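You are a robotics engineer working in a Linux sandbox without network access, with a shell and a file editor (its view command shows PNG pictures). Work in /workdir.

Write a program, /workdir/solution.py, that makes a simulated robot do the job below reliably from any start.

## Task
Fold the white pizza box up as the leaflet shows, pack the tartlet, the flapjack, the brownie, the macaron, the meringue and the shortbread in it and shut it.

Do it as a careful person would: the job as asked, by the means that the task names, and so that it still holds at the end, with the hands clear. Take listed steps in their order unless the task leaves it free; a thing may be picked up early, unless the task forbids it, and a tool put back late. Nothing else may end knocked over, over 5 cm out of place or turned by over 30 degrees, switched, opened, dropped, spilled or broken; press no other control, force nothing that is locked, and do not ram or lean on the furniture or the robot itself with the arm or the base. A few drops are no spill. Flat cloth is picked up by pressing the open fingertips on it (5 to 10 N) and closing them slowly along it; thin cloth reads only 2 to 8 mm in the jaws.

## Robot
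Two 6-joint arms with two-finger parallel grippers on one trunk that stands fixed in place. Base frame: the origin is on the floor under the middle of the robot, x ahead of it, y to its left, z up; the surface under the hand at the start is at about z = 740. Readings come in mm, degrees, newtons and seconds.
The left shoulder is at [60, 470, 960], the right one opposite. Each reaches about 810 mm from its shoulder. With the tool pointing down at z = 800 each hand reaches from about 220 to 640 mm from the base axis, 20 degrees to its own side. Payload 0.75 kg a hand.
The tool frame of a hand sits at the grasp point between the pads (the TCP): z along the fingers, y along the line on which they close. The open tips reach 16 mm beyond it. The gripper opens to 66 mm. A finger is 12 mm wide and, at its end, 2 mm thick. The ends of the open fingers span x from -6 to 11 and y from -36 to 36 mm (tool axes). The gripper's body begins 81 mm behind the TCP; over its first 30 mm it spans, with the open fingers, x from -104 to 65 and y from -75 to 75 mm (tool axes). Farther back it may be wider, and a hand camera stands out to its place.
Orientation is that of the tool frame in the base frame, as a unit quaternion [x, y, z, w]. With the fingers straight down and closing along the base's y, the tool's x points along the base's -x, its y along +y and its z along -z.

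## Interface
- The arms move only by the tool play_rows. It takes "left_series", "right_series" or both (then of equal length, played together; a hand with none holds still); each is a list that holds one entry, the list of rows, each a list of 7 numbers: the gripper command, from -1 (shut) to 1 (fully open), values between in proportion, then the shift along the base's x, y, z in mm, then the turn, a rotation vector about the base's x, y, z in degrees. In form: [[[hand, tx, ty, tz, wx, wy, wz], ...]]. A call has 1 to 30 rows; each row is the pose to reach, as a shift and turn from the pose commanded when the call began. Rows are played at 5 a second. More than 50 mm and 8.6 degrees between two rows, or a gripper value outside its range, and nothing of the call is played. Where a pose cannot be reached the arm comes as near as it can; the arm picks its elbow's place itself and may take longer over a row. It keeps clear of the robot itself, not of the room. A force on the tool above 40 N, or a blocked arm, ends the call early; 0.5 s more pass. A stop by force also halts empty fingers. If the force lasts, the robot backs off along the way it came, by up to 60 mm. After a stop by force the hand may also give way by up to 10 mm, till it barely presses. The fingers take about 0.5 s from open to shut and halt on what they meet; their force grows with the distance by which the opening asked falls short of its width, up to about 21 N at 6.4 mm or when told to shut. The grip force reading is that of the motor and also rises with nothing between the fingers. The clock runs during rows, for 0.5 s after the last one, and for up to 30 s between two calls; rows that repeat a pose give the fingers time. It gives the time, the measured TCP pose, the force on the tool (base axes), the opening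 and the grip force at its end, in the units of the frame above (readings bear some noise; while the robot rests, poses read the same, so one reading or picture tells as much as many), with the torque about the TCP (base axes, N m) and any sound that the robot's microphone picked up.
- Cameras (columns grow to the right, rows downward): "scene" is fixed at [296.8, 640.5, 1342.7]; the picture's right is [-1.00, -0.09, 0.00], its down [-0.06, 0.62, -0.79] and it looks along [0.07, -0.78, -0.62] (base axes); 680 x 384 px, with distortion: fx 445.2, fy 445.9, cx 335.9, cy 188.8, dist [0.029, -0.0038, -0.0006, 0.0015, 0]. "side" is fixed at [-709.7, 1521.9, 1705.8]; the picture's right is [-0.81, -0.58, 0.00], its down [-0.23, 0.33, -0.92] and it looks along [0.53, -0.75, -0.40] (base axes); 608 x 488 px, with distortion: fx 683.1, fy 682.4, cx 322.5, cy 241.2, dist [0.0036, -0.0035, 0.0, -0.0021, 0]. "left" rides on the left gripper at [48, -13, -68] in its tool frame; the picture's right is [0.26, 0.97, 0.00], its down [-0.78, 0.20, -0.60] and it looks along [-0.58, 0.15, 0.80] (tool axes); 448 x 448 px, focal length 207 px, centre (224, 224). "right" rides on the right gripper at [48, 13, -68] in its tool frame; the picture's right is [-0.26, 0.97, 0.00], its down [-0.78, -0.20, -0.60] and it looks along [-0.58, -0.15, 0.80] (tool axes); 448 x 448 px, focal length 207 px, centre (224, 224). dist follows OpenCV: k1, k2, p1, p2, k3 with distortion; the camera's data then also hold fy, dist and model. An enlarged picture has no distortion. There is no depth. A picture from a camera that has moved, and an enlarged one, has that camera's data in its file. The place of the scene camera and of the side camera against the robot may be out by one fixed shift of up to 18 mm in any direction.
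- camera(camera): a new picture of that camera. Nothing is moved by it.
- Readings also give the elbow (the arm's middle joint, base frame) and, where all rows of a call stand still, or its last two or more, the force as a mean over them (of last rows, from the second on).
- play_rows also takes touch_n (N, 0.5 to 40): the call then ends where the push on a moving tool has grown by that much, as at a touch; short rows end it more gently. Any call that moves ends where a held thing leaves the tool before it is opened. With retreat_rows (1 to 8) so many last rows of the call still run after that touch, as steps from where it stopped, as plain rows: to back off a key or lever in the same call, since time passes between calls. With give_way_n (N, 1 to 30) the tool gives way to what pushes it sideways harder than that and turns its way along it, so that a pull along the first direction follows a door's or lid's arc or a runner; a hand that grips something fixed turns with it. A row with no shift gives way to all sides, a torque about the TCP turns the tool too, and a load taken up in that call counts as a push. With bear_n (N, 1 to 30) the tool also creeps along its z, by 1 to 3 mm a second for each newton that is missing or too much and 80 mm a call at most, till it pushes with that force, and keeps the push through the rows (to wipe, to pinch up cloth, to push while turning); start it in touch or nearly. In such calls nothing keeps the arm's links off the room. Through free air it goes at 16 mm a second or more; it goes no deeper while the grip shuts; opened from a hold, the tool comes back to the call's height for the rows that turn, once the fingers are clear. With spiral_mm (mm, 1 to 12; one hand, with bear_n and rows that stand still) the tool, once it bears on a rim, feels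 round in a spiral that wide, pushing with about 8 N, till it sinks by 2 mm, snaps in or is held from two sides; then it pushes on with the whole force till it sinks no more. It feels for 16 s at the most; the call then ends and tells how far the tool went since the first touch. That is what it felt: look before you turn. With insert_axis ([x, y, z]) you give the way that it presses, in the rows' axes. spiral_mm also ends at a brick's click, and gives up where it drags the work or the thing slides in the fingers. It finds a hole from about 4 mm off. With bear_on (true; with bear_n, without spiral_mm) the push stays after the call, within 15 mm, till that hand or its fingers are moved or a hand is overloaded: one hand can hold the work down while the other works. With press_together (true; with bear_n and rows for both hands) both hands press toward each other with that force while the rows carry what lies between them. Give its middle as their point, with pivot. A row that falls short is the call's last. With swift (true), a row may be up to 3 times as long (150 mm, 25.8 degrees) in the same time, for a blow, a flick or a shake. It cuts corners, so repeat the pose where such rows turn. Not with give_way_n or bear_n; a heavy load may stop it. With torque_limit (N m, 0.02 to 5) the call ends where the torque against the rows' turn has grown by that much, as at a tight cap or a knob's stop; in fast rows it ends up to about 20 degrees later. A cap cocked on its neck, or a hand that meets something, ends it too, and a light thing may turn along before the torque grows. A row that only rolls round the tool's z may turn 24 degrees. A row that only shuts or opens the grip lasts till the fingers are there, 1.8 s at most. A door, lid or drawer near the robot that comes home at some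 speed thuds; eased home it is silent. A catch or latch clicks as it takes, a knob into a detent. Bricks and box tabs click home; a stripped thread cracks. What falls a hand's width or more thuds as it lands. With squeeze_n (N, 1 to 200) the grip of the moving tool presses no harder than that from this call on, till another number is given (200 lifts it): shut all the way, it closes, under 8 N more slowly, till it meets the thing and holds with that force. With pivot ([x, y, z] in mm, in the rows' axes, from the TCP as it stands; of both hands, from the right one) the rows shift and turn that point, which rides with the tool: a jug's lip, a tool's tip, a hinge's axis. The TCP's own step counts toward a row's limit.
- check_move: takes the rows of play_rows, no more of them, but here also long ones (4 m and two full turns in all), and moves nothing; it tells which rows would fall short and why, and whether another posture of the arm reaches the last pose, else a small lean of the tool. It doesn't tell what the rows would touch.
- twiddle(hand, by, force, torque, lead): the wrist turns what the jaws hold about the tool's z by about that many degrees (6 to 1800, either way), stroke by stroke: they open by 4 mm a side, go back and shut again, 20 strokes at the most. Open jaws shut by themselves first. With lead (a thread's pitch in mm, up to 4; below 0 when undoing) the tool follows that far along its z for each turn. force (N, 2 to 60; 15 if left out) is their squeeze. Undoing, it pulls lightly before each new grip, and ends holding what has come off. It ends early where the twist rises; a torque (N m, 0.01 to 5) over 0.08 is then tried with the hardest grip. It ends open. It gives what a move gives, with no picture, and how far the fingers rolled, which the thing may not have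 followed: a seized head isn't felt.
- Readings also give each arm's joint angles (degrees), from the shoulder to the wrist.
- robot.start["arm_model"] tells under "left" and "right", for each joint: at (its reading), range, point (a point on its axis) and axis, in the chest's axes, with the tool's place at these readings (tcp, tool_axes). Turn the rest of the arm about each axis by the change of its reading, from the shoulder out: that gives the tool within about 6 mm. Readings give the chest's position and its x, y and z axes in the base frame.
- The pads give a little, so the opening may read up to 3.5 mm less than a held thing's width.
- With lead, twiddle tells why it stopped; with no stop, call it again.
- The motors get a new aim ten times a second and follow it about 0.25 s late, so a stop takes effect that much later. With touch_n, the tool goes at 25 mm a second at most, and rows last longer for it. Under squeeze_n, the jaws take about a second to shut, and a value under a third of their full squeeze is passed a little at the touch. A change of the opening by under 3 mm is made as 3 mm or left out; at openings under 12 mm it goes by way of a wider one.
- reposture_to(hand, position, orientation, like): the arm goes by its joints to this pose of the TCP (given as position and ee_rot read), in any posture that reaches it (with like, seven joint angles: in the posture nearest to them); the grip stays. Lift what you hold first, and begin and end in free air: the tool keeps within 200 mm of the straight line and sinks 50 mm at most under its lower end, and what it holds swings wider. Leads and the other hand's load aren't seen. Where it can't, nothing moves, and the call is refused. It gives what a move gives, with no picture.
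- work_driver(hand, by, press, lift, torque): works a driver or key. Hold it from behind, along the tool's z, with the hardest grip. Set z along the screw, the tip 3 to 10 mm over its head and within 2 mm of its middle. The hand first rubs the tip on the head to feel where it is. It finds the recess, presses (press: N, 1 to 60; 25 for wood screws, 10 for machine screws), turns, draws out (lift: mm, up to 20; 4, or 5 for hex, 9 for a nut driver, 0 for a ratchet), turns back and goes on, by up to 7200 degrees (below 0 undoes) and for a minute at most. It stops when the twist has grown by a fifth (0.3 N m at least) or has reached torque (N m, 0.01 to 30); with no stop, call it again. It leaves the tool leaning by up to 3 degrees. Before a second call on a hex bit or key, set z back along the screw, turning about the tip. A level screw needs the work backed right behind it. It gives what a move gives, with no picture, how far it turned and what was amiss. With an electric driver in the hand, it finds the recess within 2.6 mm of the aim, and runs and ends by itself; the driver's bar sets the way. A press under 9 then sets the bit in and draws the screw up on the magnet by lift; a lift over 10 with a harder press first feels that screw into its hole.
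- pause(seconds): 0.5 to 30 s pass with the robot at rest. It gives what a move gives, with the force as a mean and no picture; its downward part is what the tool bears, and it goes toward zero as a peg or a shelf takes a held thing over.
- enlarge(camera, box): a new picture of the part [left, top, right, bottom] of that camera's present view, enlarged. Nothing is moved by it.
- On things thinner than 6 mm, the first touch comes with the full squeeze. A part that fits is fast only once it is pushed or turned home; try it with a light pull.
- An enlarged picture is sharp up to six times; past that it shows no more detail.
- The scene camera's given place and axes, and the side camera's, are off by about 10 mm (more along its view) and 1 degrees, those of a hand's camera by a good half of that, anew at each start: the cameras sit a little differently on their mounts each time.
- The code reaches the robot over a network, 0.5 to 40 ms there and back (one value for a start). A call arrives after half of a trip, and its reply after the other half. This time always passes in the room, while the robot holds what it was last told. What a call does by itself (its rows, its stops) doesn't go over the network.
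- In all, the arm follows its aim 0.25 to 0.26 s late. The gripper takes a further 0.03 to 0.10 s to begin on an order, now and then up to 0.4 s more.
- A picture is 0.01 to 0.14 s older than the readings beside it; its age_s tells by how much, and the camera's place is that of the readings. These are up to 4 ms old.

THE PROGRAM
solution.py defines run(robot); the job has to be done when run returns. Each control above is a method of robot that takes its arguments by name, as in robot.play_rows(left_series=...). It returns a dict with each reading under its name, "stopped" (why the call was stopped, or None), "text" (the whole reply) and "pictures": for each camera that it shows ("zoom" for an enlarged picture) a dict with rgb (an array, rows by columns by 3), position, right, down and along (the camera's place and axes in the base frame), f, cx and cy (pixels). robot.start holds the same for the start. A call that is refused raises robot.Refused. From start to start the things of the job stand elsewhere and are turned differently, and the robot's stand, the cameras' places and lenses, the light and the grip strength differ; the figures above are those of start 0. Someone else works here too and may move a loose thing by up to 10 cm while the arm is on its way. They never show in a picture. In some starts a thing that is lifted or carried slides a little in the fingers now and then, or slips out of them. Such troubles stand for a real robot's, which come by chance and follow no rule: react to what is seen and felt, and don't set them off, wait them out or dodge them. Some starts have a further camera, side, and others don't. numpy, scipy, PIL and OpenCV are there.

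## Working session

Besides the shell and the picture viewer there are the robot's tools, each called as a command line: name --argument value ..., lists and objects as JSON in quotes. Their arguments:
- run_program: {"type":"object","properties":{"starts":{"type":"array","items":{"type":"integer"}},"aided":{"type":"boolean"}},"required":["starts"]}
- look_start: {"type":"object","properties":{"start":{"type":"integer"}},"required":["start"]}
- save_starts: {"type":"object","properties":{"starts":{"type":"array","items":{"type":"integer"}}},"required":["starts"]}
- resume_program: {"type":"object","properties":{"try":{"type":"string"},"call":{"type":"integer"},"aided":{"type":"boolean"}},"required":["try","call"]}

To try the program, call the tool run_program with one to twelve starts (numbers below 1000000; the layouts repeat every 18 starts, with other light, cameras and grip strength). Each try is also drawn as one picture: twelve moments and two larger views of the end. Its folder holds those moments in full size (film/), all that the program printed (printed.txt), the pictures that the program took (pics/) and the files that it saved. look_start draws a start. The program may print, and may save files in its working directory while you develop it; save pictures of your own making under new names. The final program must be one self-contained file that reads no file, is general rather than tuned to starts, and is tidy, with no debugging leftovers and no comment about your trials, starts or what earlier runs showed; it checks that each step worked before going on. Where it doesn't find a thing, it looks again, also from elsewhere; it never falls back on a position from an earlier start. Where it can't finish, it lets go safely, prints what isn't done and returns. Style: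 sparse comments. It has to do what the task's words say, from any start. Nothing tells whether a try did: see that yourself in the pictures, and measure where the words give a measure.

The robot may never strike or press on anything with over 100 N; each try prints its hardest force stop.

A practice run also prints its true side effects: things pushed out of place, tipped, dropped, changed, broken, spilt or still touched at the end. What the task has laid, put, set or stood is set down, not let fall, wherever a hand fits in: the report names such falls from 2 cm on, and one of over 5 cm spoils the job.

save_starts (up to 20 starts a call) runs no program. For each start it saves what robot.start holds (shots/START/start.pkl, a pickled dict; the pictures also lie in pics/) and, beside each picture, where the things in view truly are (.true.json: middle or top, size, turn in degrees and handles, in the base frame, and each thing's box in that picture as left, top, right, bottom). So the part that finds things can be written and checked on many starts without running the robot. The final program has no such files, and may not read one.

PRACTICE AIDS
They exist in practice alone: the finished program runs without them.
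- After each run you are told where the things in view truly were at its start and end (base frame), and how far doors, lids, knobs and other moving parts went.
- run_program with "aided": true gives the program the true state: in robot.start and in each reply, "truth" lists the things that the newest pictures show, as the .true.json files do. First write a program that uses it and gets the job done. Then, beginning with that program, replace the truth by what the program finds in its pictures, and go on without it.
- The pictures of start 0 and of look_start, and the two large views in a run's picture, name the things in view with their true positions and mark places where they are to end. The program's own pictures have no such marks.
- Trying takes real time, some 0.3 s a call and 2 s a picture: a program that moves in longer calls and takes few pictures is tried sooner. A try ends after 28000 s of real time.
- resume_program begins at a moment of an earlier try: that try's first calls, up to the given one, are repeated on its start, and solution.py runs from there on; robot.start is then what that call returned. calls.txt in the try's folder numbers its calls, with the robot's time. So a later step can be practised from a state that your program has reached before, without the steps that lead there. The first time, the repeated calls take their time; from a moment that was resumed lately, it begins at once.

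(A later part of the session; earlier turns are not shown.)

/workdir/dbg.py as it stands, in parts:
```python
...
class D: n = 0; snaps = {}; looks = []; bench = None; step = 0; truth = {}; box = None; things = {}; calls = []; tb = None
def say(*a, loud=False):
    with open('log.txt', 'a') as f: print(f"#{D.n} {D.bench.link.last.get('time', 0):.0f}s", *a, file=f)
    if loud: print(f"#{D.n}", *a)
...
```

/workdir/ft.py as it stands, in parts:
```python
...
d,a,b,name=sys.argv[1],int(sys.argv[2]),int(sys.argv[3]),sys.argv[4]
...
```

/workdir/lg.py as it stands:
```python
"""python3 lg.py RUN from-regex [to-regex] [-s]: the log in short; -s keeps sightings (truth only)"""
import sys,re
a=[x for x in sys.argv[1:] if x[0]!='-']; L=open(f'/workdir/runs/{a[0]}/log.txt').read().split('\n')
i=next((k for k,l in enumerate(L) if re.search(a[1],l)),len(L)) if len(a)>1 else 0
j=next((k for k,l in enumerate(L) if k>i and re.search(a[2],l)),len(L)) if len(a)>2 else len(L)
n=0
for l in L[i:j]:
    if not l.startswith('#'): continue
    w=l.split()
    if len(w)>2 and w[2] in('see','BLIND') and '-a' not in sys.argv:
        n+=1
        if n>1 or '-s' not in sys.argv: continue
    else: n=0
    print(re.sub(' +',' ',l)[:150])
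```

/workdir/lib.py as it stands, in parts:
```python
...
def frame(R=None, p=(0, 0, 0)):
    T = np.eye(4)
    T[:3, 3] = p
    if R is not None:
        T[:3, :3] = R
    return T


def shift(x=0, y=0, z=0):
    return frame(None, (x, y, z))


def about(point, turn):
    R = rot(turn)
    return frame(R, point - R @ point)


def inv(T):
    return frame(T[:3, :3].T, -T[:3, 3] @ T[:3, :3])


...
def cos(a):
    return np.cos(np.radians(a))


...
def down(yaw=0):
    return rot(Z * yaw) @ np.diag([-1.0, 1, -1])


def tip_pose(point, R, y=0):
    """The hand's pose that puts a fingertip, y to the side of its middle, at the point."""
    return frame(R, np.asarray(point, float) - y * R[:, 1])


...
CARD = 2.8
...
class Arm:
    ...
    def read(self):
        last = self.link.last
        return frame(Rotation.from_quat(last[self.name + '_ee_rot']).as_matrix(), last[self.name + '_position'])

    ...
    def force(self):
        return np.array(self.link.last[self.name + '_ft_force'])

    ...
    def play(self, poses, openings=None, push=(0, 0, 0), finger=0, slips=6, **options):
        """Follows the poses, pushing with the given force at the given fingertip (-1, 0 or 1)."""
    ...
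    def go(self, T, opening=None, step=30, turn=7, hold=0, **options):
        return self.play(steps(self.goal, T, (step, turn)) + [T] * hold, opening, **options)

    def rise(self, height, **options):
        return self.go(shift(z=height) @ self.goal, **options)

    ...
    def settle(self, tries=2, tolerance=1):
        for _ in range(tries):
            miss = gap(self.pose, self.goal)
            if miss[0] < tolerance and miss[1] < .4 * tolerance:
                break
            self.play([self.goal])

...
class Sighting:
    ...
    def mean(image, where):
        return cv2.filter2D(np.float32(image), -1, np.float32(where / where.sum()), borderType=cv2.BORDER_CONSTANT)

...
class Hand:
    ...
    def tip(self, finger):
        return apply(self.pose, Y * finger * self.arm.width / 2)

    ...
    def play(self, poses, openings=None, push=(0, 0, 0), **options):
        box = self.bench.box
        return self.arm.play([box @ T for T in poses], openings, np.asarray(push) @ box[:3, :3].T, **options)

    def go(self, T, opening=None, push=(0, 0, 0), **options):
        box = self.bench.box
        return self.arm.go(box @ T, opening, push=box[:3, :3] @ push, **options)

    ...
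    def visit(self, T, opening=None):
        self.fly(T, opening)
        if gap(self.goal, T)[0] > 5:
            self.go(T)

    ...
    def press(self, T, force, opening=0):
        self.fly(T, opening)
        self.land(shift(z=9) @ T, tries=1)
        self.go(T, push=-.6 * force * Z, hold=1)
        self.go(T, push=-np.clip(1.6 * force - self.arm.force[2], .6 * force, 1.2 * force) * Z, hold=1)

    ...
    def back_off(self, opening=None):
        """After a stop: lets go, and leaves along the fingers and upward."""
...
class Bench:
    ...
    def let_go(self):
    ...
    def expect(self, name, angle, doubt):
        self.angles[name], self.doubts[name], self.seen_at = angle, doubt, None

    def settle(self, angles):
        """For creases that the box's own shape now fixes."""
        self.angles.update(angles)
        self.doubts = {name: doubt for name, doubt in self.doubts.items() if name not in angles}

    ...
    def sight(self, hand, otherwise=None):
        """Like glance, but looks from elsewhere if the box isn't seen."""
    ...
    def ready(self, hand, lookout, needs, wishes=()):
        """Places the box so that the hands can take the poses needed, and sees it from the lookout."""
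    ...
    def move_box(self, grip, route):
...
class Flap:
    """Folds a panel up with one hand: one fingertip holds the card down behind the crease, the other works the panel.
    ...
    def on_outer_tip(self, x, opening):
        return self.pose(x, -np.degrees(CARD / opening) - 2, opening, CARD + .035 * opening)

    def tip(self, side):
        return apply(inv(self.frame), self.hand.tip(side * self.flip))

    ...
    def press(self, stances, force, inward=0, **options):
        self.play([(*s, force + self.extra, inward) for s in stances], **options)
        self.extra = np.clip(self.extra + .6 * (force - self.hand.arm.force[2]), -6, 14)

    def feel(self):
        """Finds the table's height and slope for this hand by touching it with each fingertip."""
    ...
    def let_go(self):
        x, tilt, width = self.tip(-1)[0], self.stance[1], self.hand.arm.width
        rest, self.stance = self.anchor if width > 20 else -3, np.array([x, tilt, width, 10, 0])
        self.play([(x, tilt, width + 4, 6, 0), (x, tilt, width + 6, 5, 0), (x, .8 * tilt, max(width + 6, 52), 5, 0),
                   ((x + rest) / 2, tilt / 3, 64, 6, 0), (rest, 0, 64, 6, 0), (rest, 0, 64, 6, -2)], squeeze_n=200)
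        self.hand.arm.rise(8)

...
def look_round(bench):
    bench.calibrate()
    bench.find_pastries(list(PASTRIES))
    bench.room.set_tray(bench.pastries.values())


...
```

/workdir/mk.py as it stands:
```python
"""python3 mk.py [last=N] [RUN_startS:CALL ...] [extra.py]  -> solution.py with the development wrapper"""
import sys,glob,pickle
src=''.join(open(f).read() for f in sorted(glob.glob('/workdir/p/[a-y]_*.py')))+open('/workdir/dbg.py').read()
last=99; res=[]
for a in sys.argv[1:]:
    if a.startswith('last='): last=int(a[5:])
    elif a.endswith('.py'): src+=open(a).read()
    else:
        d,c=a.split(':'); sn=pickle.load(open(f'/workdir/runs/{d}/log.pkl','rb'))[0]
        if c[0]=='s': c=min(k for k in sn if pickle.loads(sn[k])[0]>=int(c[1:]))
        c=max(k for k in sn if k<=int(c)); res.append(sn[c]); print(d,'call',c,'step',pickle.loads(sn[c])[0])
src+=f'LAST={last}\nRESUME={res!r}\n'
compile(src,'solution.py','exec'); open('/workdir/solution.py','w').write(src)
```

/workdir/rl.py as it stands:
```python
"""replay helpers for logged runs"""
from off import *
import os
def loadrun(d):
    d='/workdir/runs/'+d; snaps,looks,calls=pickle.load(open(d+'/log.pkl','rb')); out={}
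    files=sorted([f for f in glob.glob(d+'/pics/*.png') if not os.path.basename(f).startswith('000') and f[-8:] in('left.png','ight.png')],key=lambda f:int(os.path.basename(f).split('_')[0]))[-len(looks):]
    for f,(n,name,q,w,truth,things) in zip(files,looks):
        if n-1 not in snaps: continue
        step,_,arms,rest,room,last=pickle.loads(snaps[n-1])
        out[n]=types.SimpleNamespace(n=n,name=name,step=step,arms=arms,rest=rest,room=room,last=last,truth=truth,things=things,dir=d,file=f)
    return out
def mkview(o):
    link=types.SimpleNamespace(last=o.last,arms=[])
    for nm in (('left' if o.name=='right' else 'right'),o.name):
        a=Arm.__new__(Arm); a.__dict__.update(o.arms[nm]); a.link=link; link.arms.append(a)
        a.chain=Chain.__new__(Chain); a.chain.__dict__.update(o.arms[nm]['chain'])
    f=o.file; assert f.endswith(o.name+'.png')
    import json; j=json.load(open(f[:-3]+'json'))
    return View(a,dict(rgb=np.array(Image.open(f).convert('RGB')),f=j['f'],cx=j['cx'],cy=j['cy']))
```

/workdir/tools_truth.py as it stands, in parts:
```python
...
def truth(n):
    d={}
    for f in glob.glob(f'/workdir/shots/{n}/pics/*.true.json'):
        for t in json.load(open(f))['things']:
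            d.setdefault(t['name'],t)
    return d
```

View /workdir/runs/104_start118/film.png

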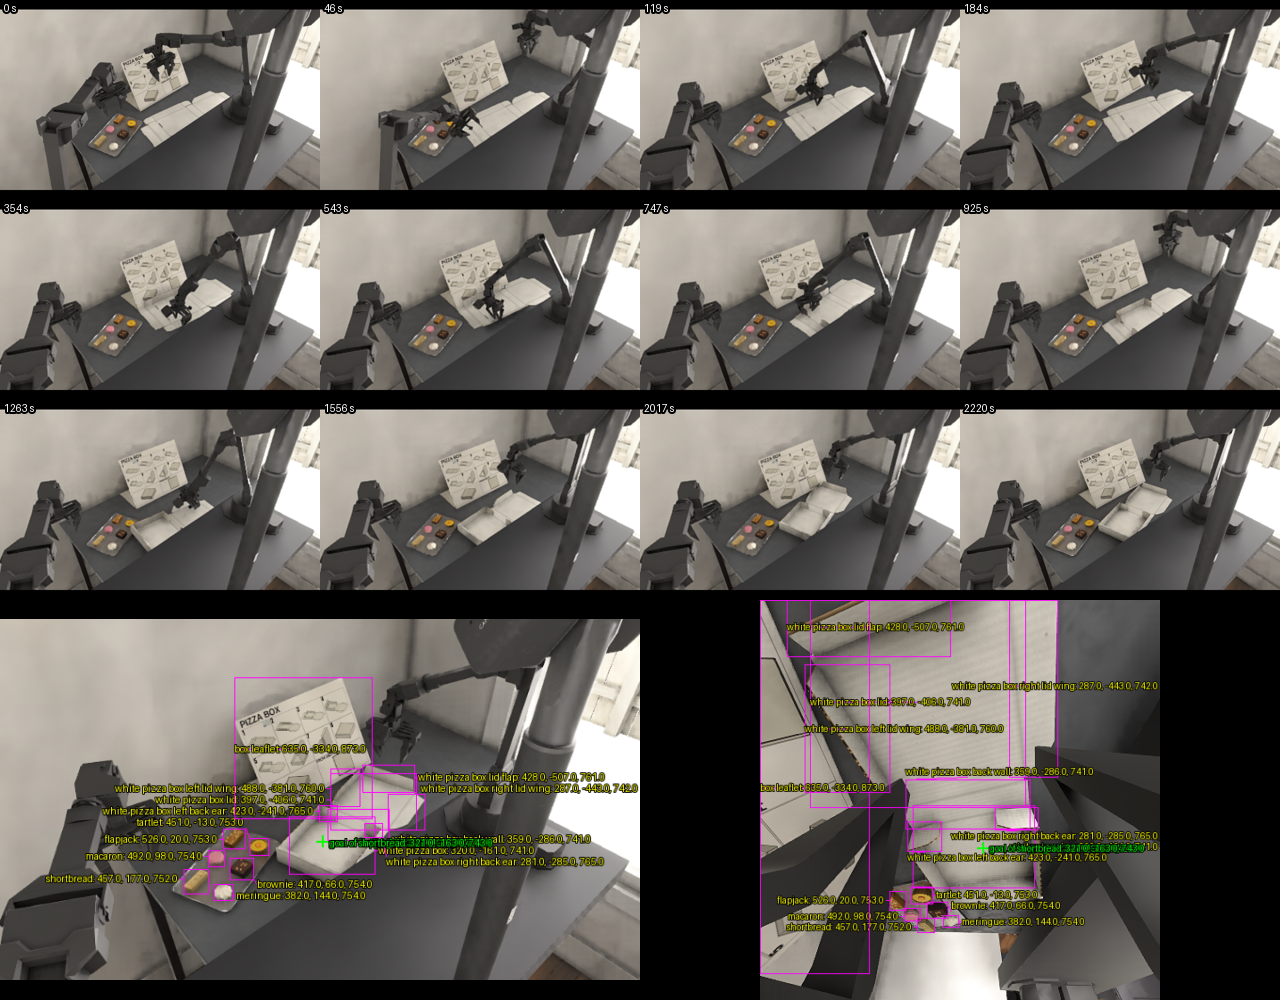

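```bash
cd /workdir && python3 - <<'E'
import re,glob,numpy as np
for f in sorted(glob.glob('runs/104_start*/log.txt'))+sorted(glob.glob('runs/*_start118/log.txt'))[:-1]+sorted(glob.glob('runs/9[5-9]_start100/log.txt'))+sorted(glob.glob('runs/9*_start82/log.txt')):
    pose=None; out={}
    L=open(f).read().split('\n')
    for i,l in enumerate(L):
        m=re.search(r'see r (\d+) (-?\d+) (\d+)',l)
        if m: pose=np.array(list(map(int,m.groups())))
        m=re.search(r'bite (\w+ ?\w*) tilt (-?\d+) w ([\d.]+) x (\S+) extra (\S+)',l)
        if m and int(m[2])<=25: out.setdefault(m[1],[pose.tolist()]).append('%s/%.0f'%(m[2],float(m[3])))
    print(f[5:17],int(re.search(r'start(\d+)',f)[1])%18,' | '.join('%s %s n=%d'%(k,v[0],len(v)-1) for k,v in out.items()))
E
python3 lg.py 104_start154 '== raise the side' '== fold the ears' | cut -c1-120 | head -60; cat ft.py | head -30
```

```text
104_start110 2 near wall [511, -355, 154] n=1 | far wall [519, -357, 155] n=1 | far wing [373, -140, 175] n=2 | flap [460, -196, 180] n=1 | near wing [382, -132, 203] n=1
104_start118 10 far wall [290, -295, 171] n=5 | near wall [381, -321, 172] n=6 | far wing [277, -83, 179] n=2 | flap [279, -145, 183] n=1 | near wing [299, -188, 197] n=20
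104_start146 2 near wall [511, -354, 154] n=1 | far wall [527, -358, 154] n=1 | far wing [542, -194, 168] n=1 | flap [533, -192, 168] n=1 | near wing [539, -175, 168] n=2
104_start147 3 near wall [459, -162, 172] n=1 | far wall [410, -209, 180] n=2 | far wing [360, -121, 161] n=3 | flap [382, -117, 191] n=1 | near wing [378, -99, 190] n=1
104_start148 4 near wall [425, -213, 190] n=1 | far wall [358, -233, 179] n=1 | far wing [361, -149, 178] n=2 | flap [354, -147, 177] n=1 | near wing [401, -127, 185] n=1
104_start150 6 far wall [336, -252, 189] n=1 | near wall [412, -229, 168] n=1 | far wing [335, -144, 162] n=2 | flap [298, -119, 190] n=1 | near wing [384, -284, 185] n=1
104_start151 7 near wall [379, -206, 200] n=1 | far wall [380, -217, 150] n=1 | far wing [365, -125, 168] n=1 | flap [416, -131, 180] n=1 | near wing [421, -114, 178] n=2
104_start153 9 near wall [434, -297, 194] n=1 | far wall [431, -287, 175] n=2 | far wing [347, -157, 179] n=2 | flap [320, -151, 176] n=1 | near wing [382, -158, 190] n=1
104_start154 10 far wall [292, -296, 171] n=9 | near wall [393, -320, 170] n=2 | far wing [284, -83, 186] n=9 | flap [333, -210, 173] n=1 | near wing [302, -189, 198] n=20
104_start155 11 near wall [417, -124, 191] n=1 | far wall [380, -178, 182] n=1 | far wing [365, -108, 156] n=2 | flap [423, -108, 174] n=1 | near wing [427, -90, 174] n=1
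104_start158 14 near wall [402, -258, 183] n=1 | far wall [351, -248, 185] n=1 | far wing [363, -135, 167] n=3 | flap [416, -132, 179] n=1 | near wing [418, -117, 179] n=1
104_start160 16 near wall [395, -232, 181] n=1 | far wall [330, -238, 182] n=1 | far wing [338, -146, 161] n=2 | flap [389, -139, 167] n=1 | near wing [390, -139, 186] n=1
100_start118 10 far wall [292, -311, 169] n=2 | near wall [368, -318, 169] n=20
101_start118 10 far wall [291, -316, 170] n=6 | near wall [366, -327, 169] n=2 | far wing [320, -261, 173] n=19
103_start118 10 far wall [280, -304, 169] n=2 | far wing [330, -303, 169] n=3
#64 70s == raise the side walls 20:48
#65 71s MOVE [ 256. -237. 172.] -> [ 273. -269. 172.] [ 290. -300. 172.] grip [-35. -10. 2.8]
#83 92s feel far wall level -2.5 skew 0.1
#93 104s bite far wall tilt 15 w 24.0 x -27.1 extra 10
#103 115s feel far wall level -2.3 skew 0.0
#115 128s STOP row 2 (right hand): the force on the tool passed its limit 
#129 142s feel far wall level -2.6 skew 0.0
#137 150s STOP row 3 (right hand): the force on the tool passed its limit 
#144 157s MOVE [ 242. -289. 168.] -> [ 261. -295. 168.] [ 280. -300. 168.] grip [-35. -10. 2.8]
#158 173s feel far wall level -2.3 skew -0.1
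#169 186s bite far wall tilt 15 w 6.8 x -22.9 extra 14
#181 200s feel far wall level -2.2 skew 0.0
#190 212s bite far wall tilt 15 w 0.0 x -30.2 extra 14
#198 223s feel far wall level -2.1 skew 0.1
#207 233s bite far wall tilt 15 w 31.2 x -24.8 extra 11
#220 246s feel far wall level -2.4 skew 0.2
#229 257s bite far wall tilt 15 w 18.0 x -15.3 extra 14
#239 269s feel far wall level -2.3 skew 0.2
#248 280s bite far wall tilt 15 w 36.0 x -36.4 extra 10
#261 293s feel far wall level -2.5 skew 0.0
#270 304s bite far wall tilt 15 w 27.2 x -19.8 extra 12
#280 316s feel far wall level -2.4 skew -0.0
#289 327s bite far wall tilt 15 w 29.2 x -14.3 extra 13
#302 340s feel far wall level -2.1 skew 0.0
#315 358s bite far wall tilt 25 w 0.8 x -31.3 extra 14
#329 380s bite far wall tilt 48 w 44.0 x -19.1 extra 1
#343 402s bite far wall tilt 48 w 38.4 x -14.3 extra 2
#348 409s MOVE [ 272. -262. 146.] -> [ 281. -281. 146.] [ 290. -300. 146.] grip [ 0. -10. 2.8]
#366 434s bite far wall tilt 48 w 2.8 x -10.6 extra 5
#381 462s overbend far wall top 162 162
#384 464s MOVE [ 289. -298. 144.] -> [ 334. -309. 156.] [ 380. -320. 168.] grip [-103. 55. 30.]
#393 479s MOVE [ 378. -319. 168.] -> [ 384. -319. 168.] [ 390. -320. 168.] grip [ 0. -10. 2.8]
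#406 499s feel near wall level -3.0 skew 0.3
#416 511s bite near wall tilt 21 w 20.0 x -1.3 extra 14
#424 524s feel near wall level -3.0 skew 0.5
#437 541s bite near wall tilt 25 w 44.8 x -6.6 extra 5
#451 563s bite near wall tilt 48 w 44.0 x -1.6 extra -0
#456 570s MOVE [ 404. -321. 170.] -> [ 397. -321. 170.] [ 390. -320. 170.] grip [ 0. -10. 2.8]
#475 599s bite near wall tilt 48 w 38.0 x -6.8 extra -2
#489 622s bite near wall tilt 48 w 3.2 x 2.1 extra -0
#505 650s overbend near wall top 162 162
#519 673s overbend near wall top 168 168
"""python3 ft.py RUN a b panel: fingertips in the crease's frame"""
from rl import *
d,a,b,name=sys.argv[1],int(sys.argv[2]),int(sys.argv[3]),sys.argv[4]
snaps,looks,calls=pickle.load(open(f'/workdir/runs/{d}/log.pkl','rb'))
along,flip,_,_=GRIPS[name][:4] if not isinstance(GRIPS[name][0],tuple) else (0,)+GRIPS[name][1:4]
_,point,way,outline=PANELS[name]; F=frame(rot(Z*way),(*point,0))
for n,c,r in calls:
    if not a<=n<=b or c!='play_rows': continue
    k=max(k for k in snaps if k<=n); k2=min([k for k in snaps if k>=n],default=k); _,_,arms,rest,room,_=pickle.loads(snaps[k2 if pickle.loads(snaps[k2])[3]['seen_at'] is None and 0 else k])
    if '-n' in sys.argv: rest=pickle.loads(snaps[k2])[3]
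    link=types.SimpleNamespace(last=r); A=Arm.__new__(Arm); A.__dict__.update(arms['right']); A.link=link; A.chain=Chain.__new__(Chain); A.chain.__dict__.update(arms['right']['chain'])
    B=on_table(rest['pose'])@F; T=inv(B)@A.pose; i,o=(apply(T,Y*s*flip*A.width/2) for s in(-1,1))
    print(n,'in %.1f %.1f  out %.1f %.1f  y %.0f w %.1f tilt %.1f lean %.1f F'%(i[0],i[2],o[0],o[2],i[1],A.width,np.degrees(np.arctan2(-T[0,2]*-1,-T[2,2])),np.degrees(np.arcsin(T[1,2]))),(A.force@B[:3,:3]).round(),'grip %.0f'%r['right_finger_force'])
```

```bash
cd /workdir && for s in 118 154 110 153 146 148 150 151 155 158 160 147; do echo $s $(grep -o 'level \S*' runs/104_start$s/log.txt | awk '{printf "%s ",$2}' | cut -c1-70); done; echo; python3 ft.py 104_start118 1232 1244 'near wing'; echo; python3 ft.py 104_start118 1378 1395 'near wing'; grep -n 'near wing' runs/104_start153/log.txt | head -3
```

```text
118 -2.2 -2.1 -2.3 -2.4 -2.3 -3.0 -2.8 -2.9 -2.9 -2.9 -2.8 -2.3 -2.0 -1.5
154 -2.5 -2.3 -2.6 -2.3 -2.2 -2.1 -2.4 -2.3 -2.5 -2.4 -2.1 -3.0 -3.0 -2.4
110 -0.9 -0.3 -0.4 -0.2 0.2 -0.1
153 1.4 2.1 2.2 1.8 1.8 1.8 1.3 2.1 1.4
146 -0.7 -0.5 -0.1 -0.3 -0.4 -0.2
148 0.1 0.4 0.4 0.8 0.9 0.5 0.6
150 0.7 0.3 0.8 0.8 1.0 1.2 1.5 1.2
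151 0.6 1.2 1.1 1.1 0.9 0.8
155 -1.0 -0.1 -0.1 -0.2 -0.1 -0.3
158 -0.9 -0.6 -0.5 -0.1 -0.1 -0.1 -0.4
160 -0.5 -0.3 0.3 0.2 0.2 0.2 0.0
147 -1.9 -1.8 -1.7 -1.4 -1.4 -1.4 -1.2 -1.4

1232 in -15.1 6.3  out 44.7 1.7  y 36 w 60.0 tilt -4.4 lean 0.2 F [-1.  0.  1.] grip 0
1233 in -14.2 6.3  out 45.7 1.7  y 35 w 60.0 tilt -4.4 lean -0.1 F [-1.  1. -2.] grip 0
1234 in -15.6 7.6  out 44.2 2.7  y 35 w 60.0 tilt -4.7 lean -0.2 F [-0.  1. -2.] grip 0
1235 in -13.7 2.7  out 46.3 -1.7  y 34 w 60.2 tilt -4.2 lean -0.3 F [ 3. -0.  7.] grip 1
1236 in -12.8 1.0  out 47.0 0.5  y 35 w 59.8 tilt -0.4 lean -0.3 F [2. 0. 9.] grip 0
1237 in -15.3 8.6  out 44.7 8.0  y 35 w 60.0 tilt -0.5 lean 0.0 F [ 1.  0. -2.] grip 0
1238 in -17.0 9.5  out 42.8 4.5  y 35 w 60.0 tilt -4.8 lean -0.2 F [-2.  1. -2.] grip 0
1239 in -13.6 1.9  out 41.5 -1.9  y 34 w 55.2 tilt -4.0 lean -0.5 F [11.  1. 17.] grip 4
1240 in -11.7 0.5  out 42.3 -2.1  y 35 w 54.0 tilt -2.8 lean -0.1 F [ 4.  2. 22.] grip 0
1241 in -11.3 0.5  out 37.1 -2.1  y 35 w 48.4 tilt -3.0 lean 0.0 F [ 4.  1. 20.] grip 9
1242 in -11.3 0.7  out 37.1 -0.2  y 35 w 48.4 tilt -1.0 lean 0.3 F [ 8. -1. 14.] grip 9
1243 in -11.2 0.5  out 37.0 3.3  y 35 w 48.2 tilt 3.3 lean 0.2 F [ 8.  0. 18.] grip 8
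1244 in -9.6 1.2  out 20.9 5.7  y 36 w 30.8 tilt 8.4 lean 0.4 F [-0. -0.  7.] grip 0

1380 in -97.9 148.9  out -33.9 149.1  y -37 w 64.0 tilt 0.2 lean -0.2 F [-2. -0. -2.] grip 0
1383 in -16.2 8.9  out 43.5 3.9  y -35 w 60.0 tilt -4.8 lean 0.3 F [-1. -0.  1.] grip 0
1384 in -15.3 7.6  out 44.5 2.6  y -35 w 60.0 tilt -4.8 lean 0.3 F [-0. -1.  1.] grip 0
1385 in -13.3 3.3  out 46.5 -1.5  y -36 w 60.0 tilt -4.6 lean -0.4 F [-1. -0.  1.] grip 0
1386 in -6.8 0.4  out 53.0 0.9  y -34 w 59.8 tilt 0.4 lean 0.2 F [3. 1. 8.] grip 0
1387 in -13.6 7.9  out 46.4 7.5  y -37 w 60.0 tilt -0.4 lean -0.6 F [ 0. -1. -2.] grip 0
1388 in -16.0 9.1  out 43.8 5.0  y -32 w 60.0 tilt -3.9 lean 0.1 F [-1. -0. -1.] grip 0
1389 in -16.1 8.5  out 43.8 4.4  y -35 w 60.0 tilt -3.9 lean 0.1 F [1. 1. 1.] grip 0
1390 in -12.4 0.8  out 42.5 -2.1  y -36 w 55.0 tilt -3.1 lean -0.1 F [ 9.  0. 12.] grip 3
1391 in -11.9 -0.0  out 42.4 -2.2  y -35 w 54.4 tilt -2.3 lean 0.1 F [ 1. -1. 13.] grip 1
1392 in -11.4 0.2  out 38.2 -1.9  y -35 w 49.6 tilt -2.4 lean -0.0 F [ 2.  0. 14.] grip 10
1393 in -11.5 0.1  out 38.1 0.1  y -35 w 49.6 tilt 0.0 lean 0.2 F [ 6.  0. 18.] grip 10
1394 in -11.5 0.0  out 37.8 3.3  y -35 w 49.4 tilt 3.9 lean -0.0 F [ 8. -0. 24.] grip 9
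1395 in -10.8 0.7  out 23.6 6.1  y -35 w 34.8 tilt 8.9 lean 0.1 F [ 2.  0. 11.] grip 0
109:#781 1110s   feel near wing level 1.4 skew -0.1
110:#793 1127s   bite near wing tilt 25 w 44.2 x -6.7 extra 3
112:#808 1148s   bite near wing tilt 48 w 35.6 x -9.8 extra 1
```

```bash
cd /workdir && cat x_bite.py; python3 ft.py 104_start153 779 793 'near wing'; echo; python3 ft.py 104_start154 404 437 'near wall' | grep -v 'z 0' | cut -c1-110; cat p/e_food.py
```

```text
def main(bench):
    if bench.link.robot.start['time'] > 0:
        bench.sight(bench.left, {'back': 55, 'lid': 54, 'flap': 68}); bench.left.arm.synced = False
        attempt(bench, shut); bench.left.park(); bench.right.park(); bench.pause(.5)
        return say('end', {short(k): v for k, v in D.truth.items() if abs(v) > 1}, loud=True)
    global BITES, INWARD
    look_round(bench)
    seed = int(abs(bench.link.robot.start['right_position'][0]) * 10)
    for k, name in enumerate(['far wall', 'near wall', 'far wing', 'near wing']):
        flap = Flap(bench, name); res = []
        for t in range(3):
            v = (seed + k + t) % 3; BITES, INWARD = [((9.5,), 7), ((12,), 3), ((9.5,), 3)][v]
            try:
                bench.ready(flap.hand, flap.lookout, flap.needs)
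                if bench.margin(flap.needs, bench.box) < -8: break
                flap.flat = True; before = D.truth.get(name, 0)
                bench.expect(name, *flap.bite())
            except Blocked:
                flap.hand.back_off(66); continue
            bench.pose_doubt = (10, 3); flap.hand.go(flap.lookout, 65); bench.sight(flap.hand)
            say('VAR', name, v, 'try', t, 'from %.0f' % before, 'to %.0f' % D.truth.get(name, -1), 'flat', flap.flat)
            if not flap.flat or D.truth.get(name, 0) > 3: break
def TN_(n): return n
779 in -13.0 7.5  out 46.5 3.1  y -0 w 59.7 tilt -4.2 lean 0.0 F [-0. -0. -2.] grip 0
780 in -15.2 6.3  out 44.2 1.2  y -0 w 59.7 tilt -4.8 lean -0.1 F [ 2. -2. 16.] grip 0
781 in -14.8 4.2  out 44.5 2.9  y -0 w 59.4 tilt -1.2 lean 0.1 F [ 4.  1. 17.] grip 0
782 in -14.3 8.3  out 45.4 7.6  y -1 w 59.7 tilt -0.7 lean -0.2 F [ 1.  0. -2.] grip 0
783 in -14.9 11.2  out 44.6 6.2  y -0 w 59.7 tilt -4.8 lean -0.2 F [-2. -1. -2.] grip 0
784 in -8.4 4.6  out 46.9 1.3  y 0 w 55.4 tilt -3.5 lean -0.1 F [13.  2. 21.] grip 5
785 in -7.0 4.5  out 47.0 1.4  y 1 w 54.1 tilt -3.3 lean -0.1 F [-2.  2. 16.] grip 2
786 in -4.8 4.3  out 41.3 1.5  y 1 w 46.2 tilt -3.4 lean 0.2 F [1. 1. 9.] grip 10
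787 in -5.1 3.8  out 40.8 3.0  y 1 w 45.9 tilt -1.1 lean -0.1 F [ 9.  3. 26.] grip 10
788 in -5.3 3.9  out 40.6 6.4  y 0 w 45.9 tilt 3.1 lean 0.0 F [10.  2. 26.] grip 10
789 in -5.2 4.1  out 39.7 11.1  y 1 w 45.5 tilt 8.9 lean 0.0 F [10.  0. 20.] grip 9
790 in -5.4 4.3  out 38.0 15.6  y 1 w 44.9 tilt 14.6 lean -0.0 F [11.  2. 22.] grip 10
791 in -5.7 4.4  out 36.0 20.5  y 0 w 44.6 tilt 21.1 lean -0.2 F [12.  2. 24.] grip 10
792 in -5.8 4.8  out 34.3 23.4  y 0 w 44.2 tilt 24.9 lean -0.2 F [11.  0. 20.] grip 10

404 in -14.8 7.4  out 50.1 2.0  y 2 w 65.2 tilt -4.8 lean -0.2 F [-1. -1.  1.] grip 0
405 in -12.6 2.0  out 52.5 -2.7  y 4 w 65.2 tilt -4.2 lean 0.5 F [-0.  1.  1.] grip 0
406 in -9.2 -0.2  out 55.6 -0.4  y 5 w 64.8 tilt -0.2 lean 0.9 F [3. 1. 7.] grip 0
407 in -13.7 8.3  out 51.5 8.0  y 2 w 65.2 tilt -0.3 lean -0.1 F [ 1.  1. -3.] grip 0
408 in -14.9 8.3  out 50.1 3.5  y 1 w 65.2 tilt -4.3 lean -0.1 F [-1. -1. -1.] grip 0
409 in -12.5 1.1  out 49.7 -3.1  y 2 w 62.4 tilt -3.9 lean 0.5 F [12.  2. 16.] grip 5
410 in -10.1 -0.7  out 49.4 -3.2  y 2 w 59.6 tilt -2.5 lean 0.2 F [ 4. -0. 19.] grip 0
411 in -9.6 -0.5  out 44.3 -2.9  y 2 w 54.0 tilt -2.6 lean 0.1 F [ 4.  0. 18.] grip 10
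412 in -9.6 -0.5  out 44.4 -1.4  y 2 w 54.0 tilt -0.9 lean 0.2 F [ 8.  2. 19.] grip 10
413 in -9.3 -0.4  out 44.6 2.6  y 2 w 54.0 tilt 3.2 lean 0.0 F [ 8.  2. 20.] grip 11
414 in -9.5 -0.4  out 43.4 8.0  y 1 w 53.6 tilt 9.0 lean 0.4 F [ 9.  0. 21.] grip 11
415 in -9.6 0.0  out 41.8 13.7  y 1 w 53.2 tilt 14.9 lean 0.5 F [10.  1. 22.] grip 11
416 in -4.1 1.3  out 14.7 8.1  y 4 w 20.0 tilt 20.1 lean 0.3 F [ 1. -0.  1.] grip 0
417 in -7.6 -0.0  out 56.4 0.6  y 4 w 64.0 tilt 0.6 lean -0.1 F [-5.  1.  6.] grip 1
418 in -4.1 7.5  out 59.4 7.8  y 3 w 63.6 tilt 0.3 lean 0.3 F [-1. -1. -2.] grip 0
419 in -100.8 149.9  out -37.2 149.9  y -1 w 63.6 tilt -0.0 lean -0.3 F [ 1. -0. -1.] grip 0
422 in -11.5 7.6  out 52.0 2.9  y -1 w 63.6 tilt -4.2 lean -0.2 F [-1.  0.  1.] grip 0
423 in -10.4 2.4  out 53.0 -2.5  y 1 w 63.6 tilt -4.3 lean 0.6 F [-0.  0.  2.] grip 0
424 in -6.0 -0.2  out 57.2 0.0  y 3 w 63.2 tilt 0.2 lean 0.7 F [ 5.  2. 10.] grip 0
425 in -11.0 8.4  out 52.6 7.9  y 1 w 63.6 tilt -0.5 lean 0.1 F [ 1.  1. -2.] grip 0
426 in -12.6 8.3  out 50.8 3.7  y -2 w 63.6 tilt -4.2 lean -0.1 F [-1. -1. -1.] grip 0
427 in -11.2 0.7  out 51.5 -3.3  y 1 w 62.8 tilt -3.6 lean 0.6 F [13.  3. 19.] grip 5
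428 in -8.8 -0.6  out 51.1 -2.8  y -0 w 60.0 tilt -2.0 lean 0.0 F [ 4.  2. 23.] grip 0
429 in -8.9 -0.6  out 50.7 -2.7  y -0 w 59.6 tilt -2.0 lean 0.2 F [ 4.  2. 20.] grip 0
430 in -8.4 -0.4  out 46.7 -2.6  y -0 w 55.2 tilt -2.3 lean 0.1 F [ 5.  3. 18.] grip 11
431 in -8.5 -0.6  out 46.7 -1.0  y 0 w 55.2 tilt -0.5 lean 0.3 F [ 7.  3. 19.] grip 11
432 in -8.5 -0.3  out 46.6 3.2  y -0 w 55.2 tilt 3.6 lean 0.1 F [10.  2. 19.] grip 11
433 in -8.3 -0.2  out 45.8 8.6  y -0 w 54.8 tilt 9.3 lean 0.2 F [ 9.  1. 18.] grip 11
434 in -8.6 -0.1  out 43.9 14.2  y -1 w 54.4 tilt 15.3 lean 0.1 F [ 9.  3. 21.] grip 11
435 in -8.8 0.5  out 41.1 20.1  y -1 w 53.6 tilt 21.5 lean 0.2 F [11.  3. 22.] grip 10
436 in -7.2 1.1  out 33.6 20.4  y -1 w 45.2 tilt 25.2 lean 0.1 F [ 8.  2. 16.] grip 6


# ---------------------------------------------------------------- the pastries

# length (0 if round), width, height, hue and strength of the colour
PASTRIES = {
    'tartlet': (0, 50, 18, 73, 1.1), 'flapjack': (60, 32, 18, 62, .62), 'brownie': (44, 44, 20, 36, .35),
    'macaron': (0, 42, 21, -15, .41), 'meringue': (0, 44, 21, 0, 0), 'shortbread': (66, 26, 16, 69, .37),
}


def chroma(rgb):
    return -np.diff(np.log(np.float32(rgb) + 10), axis=-1)


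def beyond_outline(name, yaw, points):
    """How far the points lie outside a pastry that stands at the origin."""
    length, width = PASTRIES[name][:2]
    if not length:
        return np.linalg.norm(points, axis=-1) - width / 2
    return (abs(points @ rot(Z * yaw)[:2, :2]) - (length / 2, width / 2)).max(-1)


def match_pastry(view, name, middle, half, scale, yaws):
    """The best score in a square on the table, and the x, y and yaw that give it."""
    length, width, height, hue, strength = PASTRIES[name]
    corner, size = np.asarray(middle) - half, (int(2 * half / scale),) * 2
    rgb, seen = view.from_above(corner, size, scale, TABLE + 3 + height * (.5 if strength else .25))
    colour = cv2.GaussianBlur(chroma(rgb) - view.cast, (0, 0), 1.5 / scale)
    vivid = np.linalg.norm(colour, axis=-1) + 1e-6
    unlike = {other: np.hypot(wrap(heading(colour.T).T - h) / 12, np.log(vivid / s) / .28)
              for other, (*_, h, s) in PASTRIES.items() if s}
    coloured = np.float32(np.clip(vivid * 8 - .9, 0, 1) * seen)
    grid = (np.indices((int(110 / scale) | 1,) * 2).transpose(1, 2, 0) - int(55 / scale)) * scale
    eye = view.pose[:3, 3] - (*middle, TABLE)
    parallax = .4 * height * eye[:2] / eye[2] * (half < 100)

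    def mean(image, where):
        return cv2.filter2D(np.float32(image), -1, np.float32(where / where.sum()), borderType=cv2.BORDER_CONSTANT)

    best = (-np.inf,)
    for yaw in yaws if length else [0]:
        if strength:
            out = np.min([beyond_outline(name, yaw, grid + t * parallax) for t in (-1, 0, 1)], 0) - scale
            own = unlike[name] <= np.minimum(np.min(list(unlike.values()), 0), 3)
            inside, ring = np.clip(1 - out / 2, 0, 1), np.clip(out / 2, 0, 1) * (out < 8)
            score = mean(coloured, inside) - mean(coloured, ring) + np.minimum(2 * mean(own * coloured, inside), .6) - .6
        else:
            out = beyond_outline(name, yaw, grid)
            light = cv2.GaussianBlur(np.log(np.float32(rgb).mean(2) + 10), (0, 0), 1 / scale)
            slopes, score = np.stack(np.gradient(light, scale), -1), -2 * mean(coloured, out < 3) - .4
            for a in range(0, 360, 20):
                step = np.clip(70 * (abs(slopes @ ray(a)) - .7 * abs(slopes @ ray(a + 90))), 0, 1) * seen
                score += mean(step, (abs(out + 1.5) < 2) & (abs(wrap(heading(grid.T).T - a)) <= 10)) / 13
        score[mean(seen, out < 3) < .95] = -1
        if score.max() > best[0]:
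            best = score.max(), *(corner + (np.array(np.unravel_index(score.argmax(), size)) + .5) * scale), yaw
    return best


def find_pastry(view, name, near, within):
    """x, y and yaw of the pastry, or None."""
    score, *rough = match_pastry(view, name, near[:2], within + 45, 2.5, range(0, 180, 15))
    if score > .2:
        score, *place = match_pastry(view, name, rough[:2], 60, 1, rough[2] + np.arange(-12, 13, 2))
        if score > .63:
            return np.array(place)
```

```bash
cd /workdir && cat > x_bite2.py <<'E'

class Probe(Flap):
    yaw = 0; side = 0
    def pose(self, x, tilt, opening, z=CARD):
        T = Flap.pose(self, x, tilt, opening, z)
        return self.frame @ about((x, 0, 0), Z * self.yaw) @ inv(self.frame) @ T
    def probe(self, force, squeeze, inward, slow=1, outer=0):
        hand, x = self.hand, self.anchor
        if self.felt_at is None or np.linalg.norm(self.felt_at - self.bench.pose) > 25:
            self.feel(); hand.arm.rise(6, squeeze_n=200)
        self.extra = min(self.extra, 5)
        span = self.length - x
        wide, tilt = min(65.5, span + 6), -np.degrees(CARD / span)
        start = self.on_outer_tip(x + span + 5 - wide, wide)
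        hand.go(shift(z=6) @ start, wide, step=18, hold=1)
        hand.arm.settle(1, 1.5)
        hand.play([start] * 2 + [self.on_outer_tip(x - d, span) for d in (1, 3, 4)], [wide] * 2 + [span] * 3,
                  np.array([(0, 0, -7)] * 2 + [(-3, 0, -7)] * 3) @ self.frame[:3, :3].T, finger=self.flip)
        x = self.tip(-1)[0]
        self.stance = np.array([x, tilt - 2, span, 8, 2])
        tilt += -.15 - outer
        for _ in range(3):
            self.press([(x, tilt, span)], force - 3, 2)
            o, inner = self.tip(1)[2] - self.outer_z, self.tip(-1)[2] - self.inner_z
            if inner < .3 and o < .25 and abs(hand.arm.force[2] - force + 3) < 5: break
            tilt -= np.degrees((o - inner) / span) + .1 * np.sign(o - inner) * (max(o, inner) > .25)
        self.press([(x, tilt, span)] * 4, force - 3, inward / 2, shut=True, squeeze_n=squeeze)
        held, w0, xi, g, fz = -9, hand.arm.width, self.tip(-1)[0], hand.arm.link.last['right_finger_force'], []
        for tilts in ([-2, -1], [0, 1.5, 3], [5, 7], [9, 11], [13, 15], [17]):
            width, x, tilt = hand.arm.width, self.tip(-1)[0], self.stance[1]
            if width < span - 12 or width < w0 - 5: break
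            held = tilt; fz.append(hand.arm.force[2])
            self.stance[[0, 2]] = x, width
            tilts = np.linspace(tilt, tilts[-1], len(tilts) * slow + 1)[1:]
            self.press([(x - .5 * (k + 1) / len(tilts), a, width - 14 * (cos(tilt + 4) - cos(a + 4))) for k, a in enumerate(tilts)], force, inward, shut=True)
        else:
            if hand.arm.width > w0 - 5: held = 17
        self.let_go()
        return 'held %.0f w %.1f x %.1f grip %.1f fz %.0f' % (held, w0, xi, g, np.mean(fz[1:] or [0]))

VARS = [(21, 12, 7, 1, 0), (29, 16, 9, 1, 0), (29, 12, 13, 1, 0), (21, 12, 7, 1, 5), (21, 12, 7, 1, -5), (29, 200, 7, 1, 0), (21, 12, 7, 3, 0), (21, 7, 7, 1, 0)]
def main(bench):
    look_round(bench)
    rng = np.random.default_rng(int(abs(bench.link.robot.start['right_position'][0]) * 10))
    for name in ['far wall', 'near wing']:
        flap = Probe(bench, name)
        if name == 'near wing':
            for _ in range(2):
                if np.linalg.norm(bench.pose - (298, -215, 197)) < 9: break
                bench.move_box(tip_pose((0, 40, CARD), down(-90)), [np.array([298, -215, 197.])]); flap.hand.visit(flap.lookout, 65); bench.sight(flap.hand)
        for v in rng.permutation(len(VARS)):
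            try:
                if name == 'far wall': bench.ready(flap.hand, flap.lookout, flap.needs)
                flap.yaw = VARS[v][4]
                r = flap.probe(*VARS[v][:4])
            except Blocked:
                flap.hand.back_off(66); r = 'blocked'
            flap.yaw = 0; before = D.truth.get(name, 0)
            bench.expect(name, 1, 2); bench.pose_doubt = (10, 3); flap.hand.go(flap.lookout, 65); bench.sight(flap.hand)
            say('VAR', name, v, r, 'from %.0f' % before, 'to %.0f' % D.truth.get(name, -1), bench.pose.round())
            if D.truth.get(name, 0) > 4: break
    print('done')
E
python3 mk.py x_bite2.py
```

```text
(no output)
```

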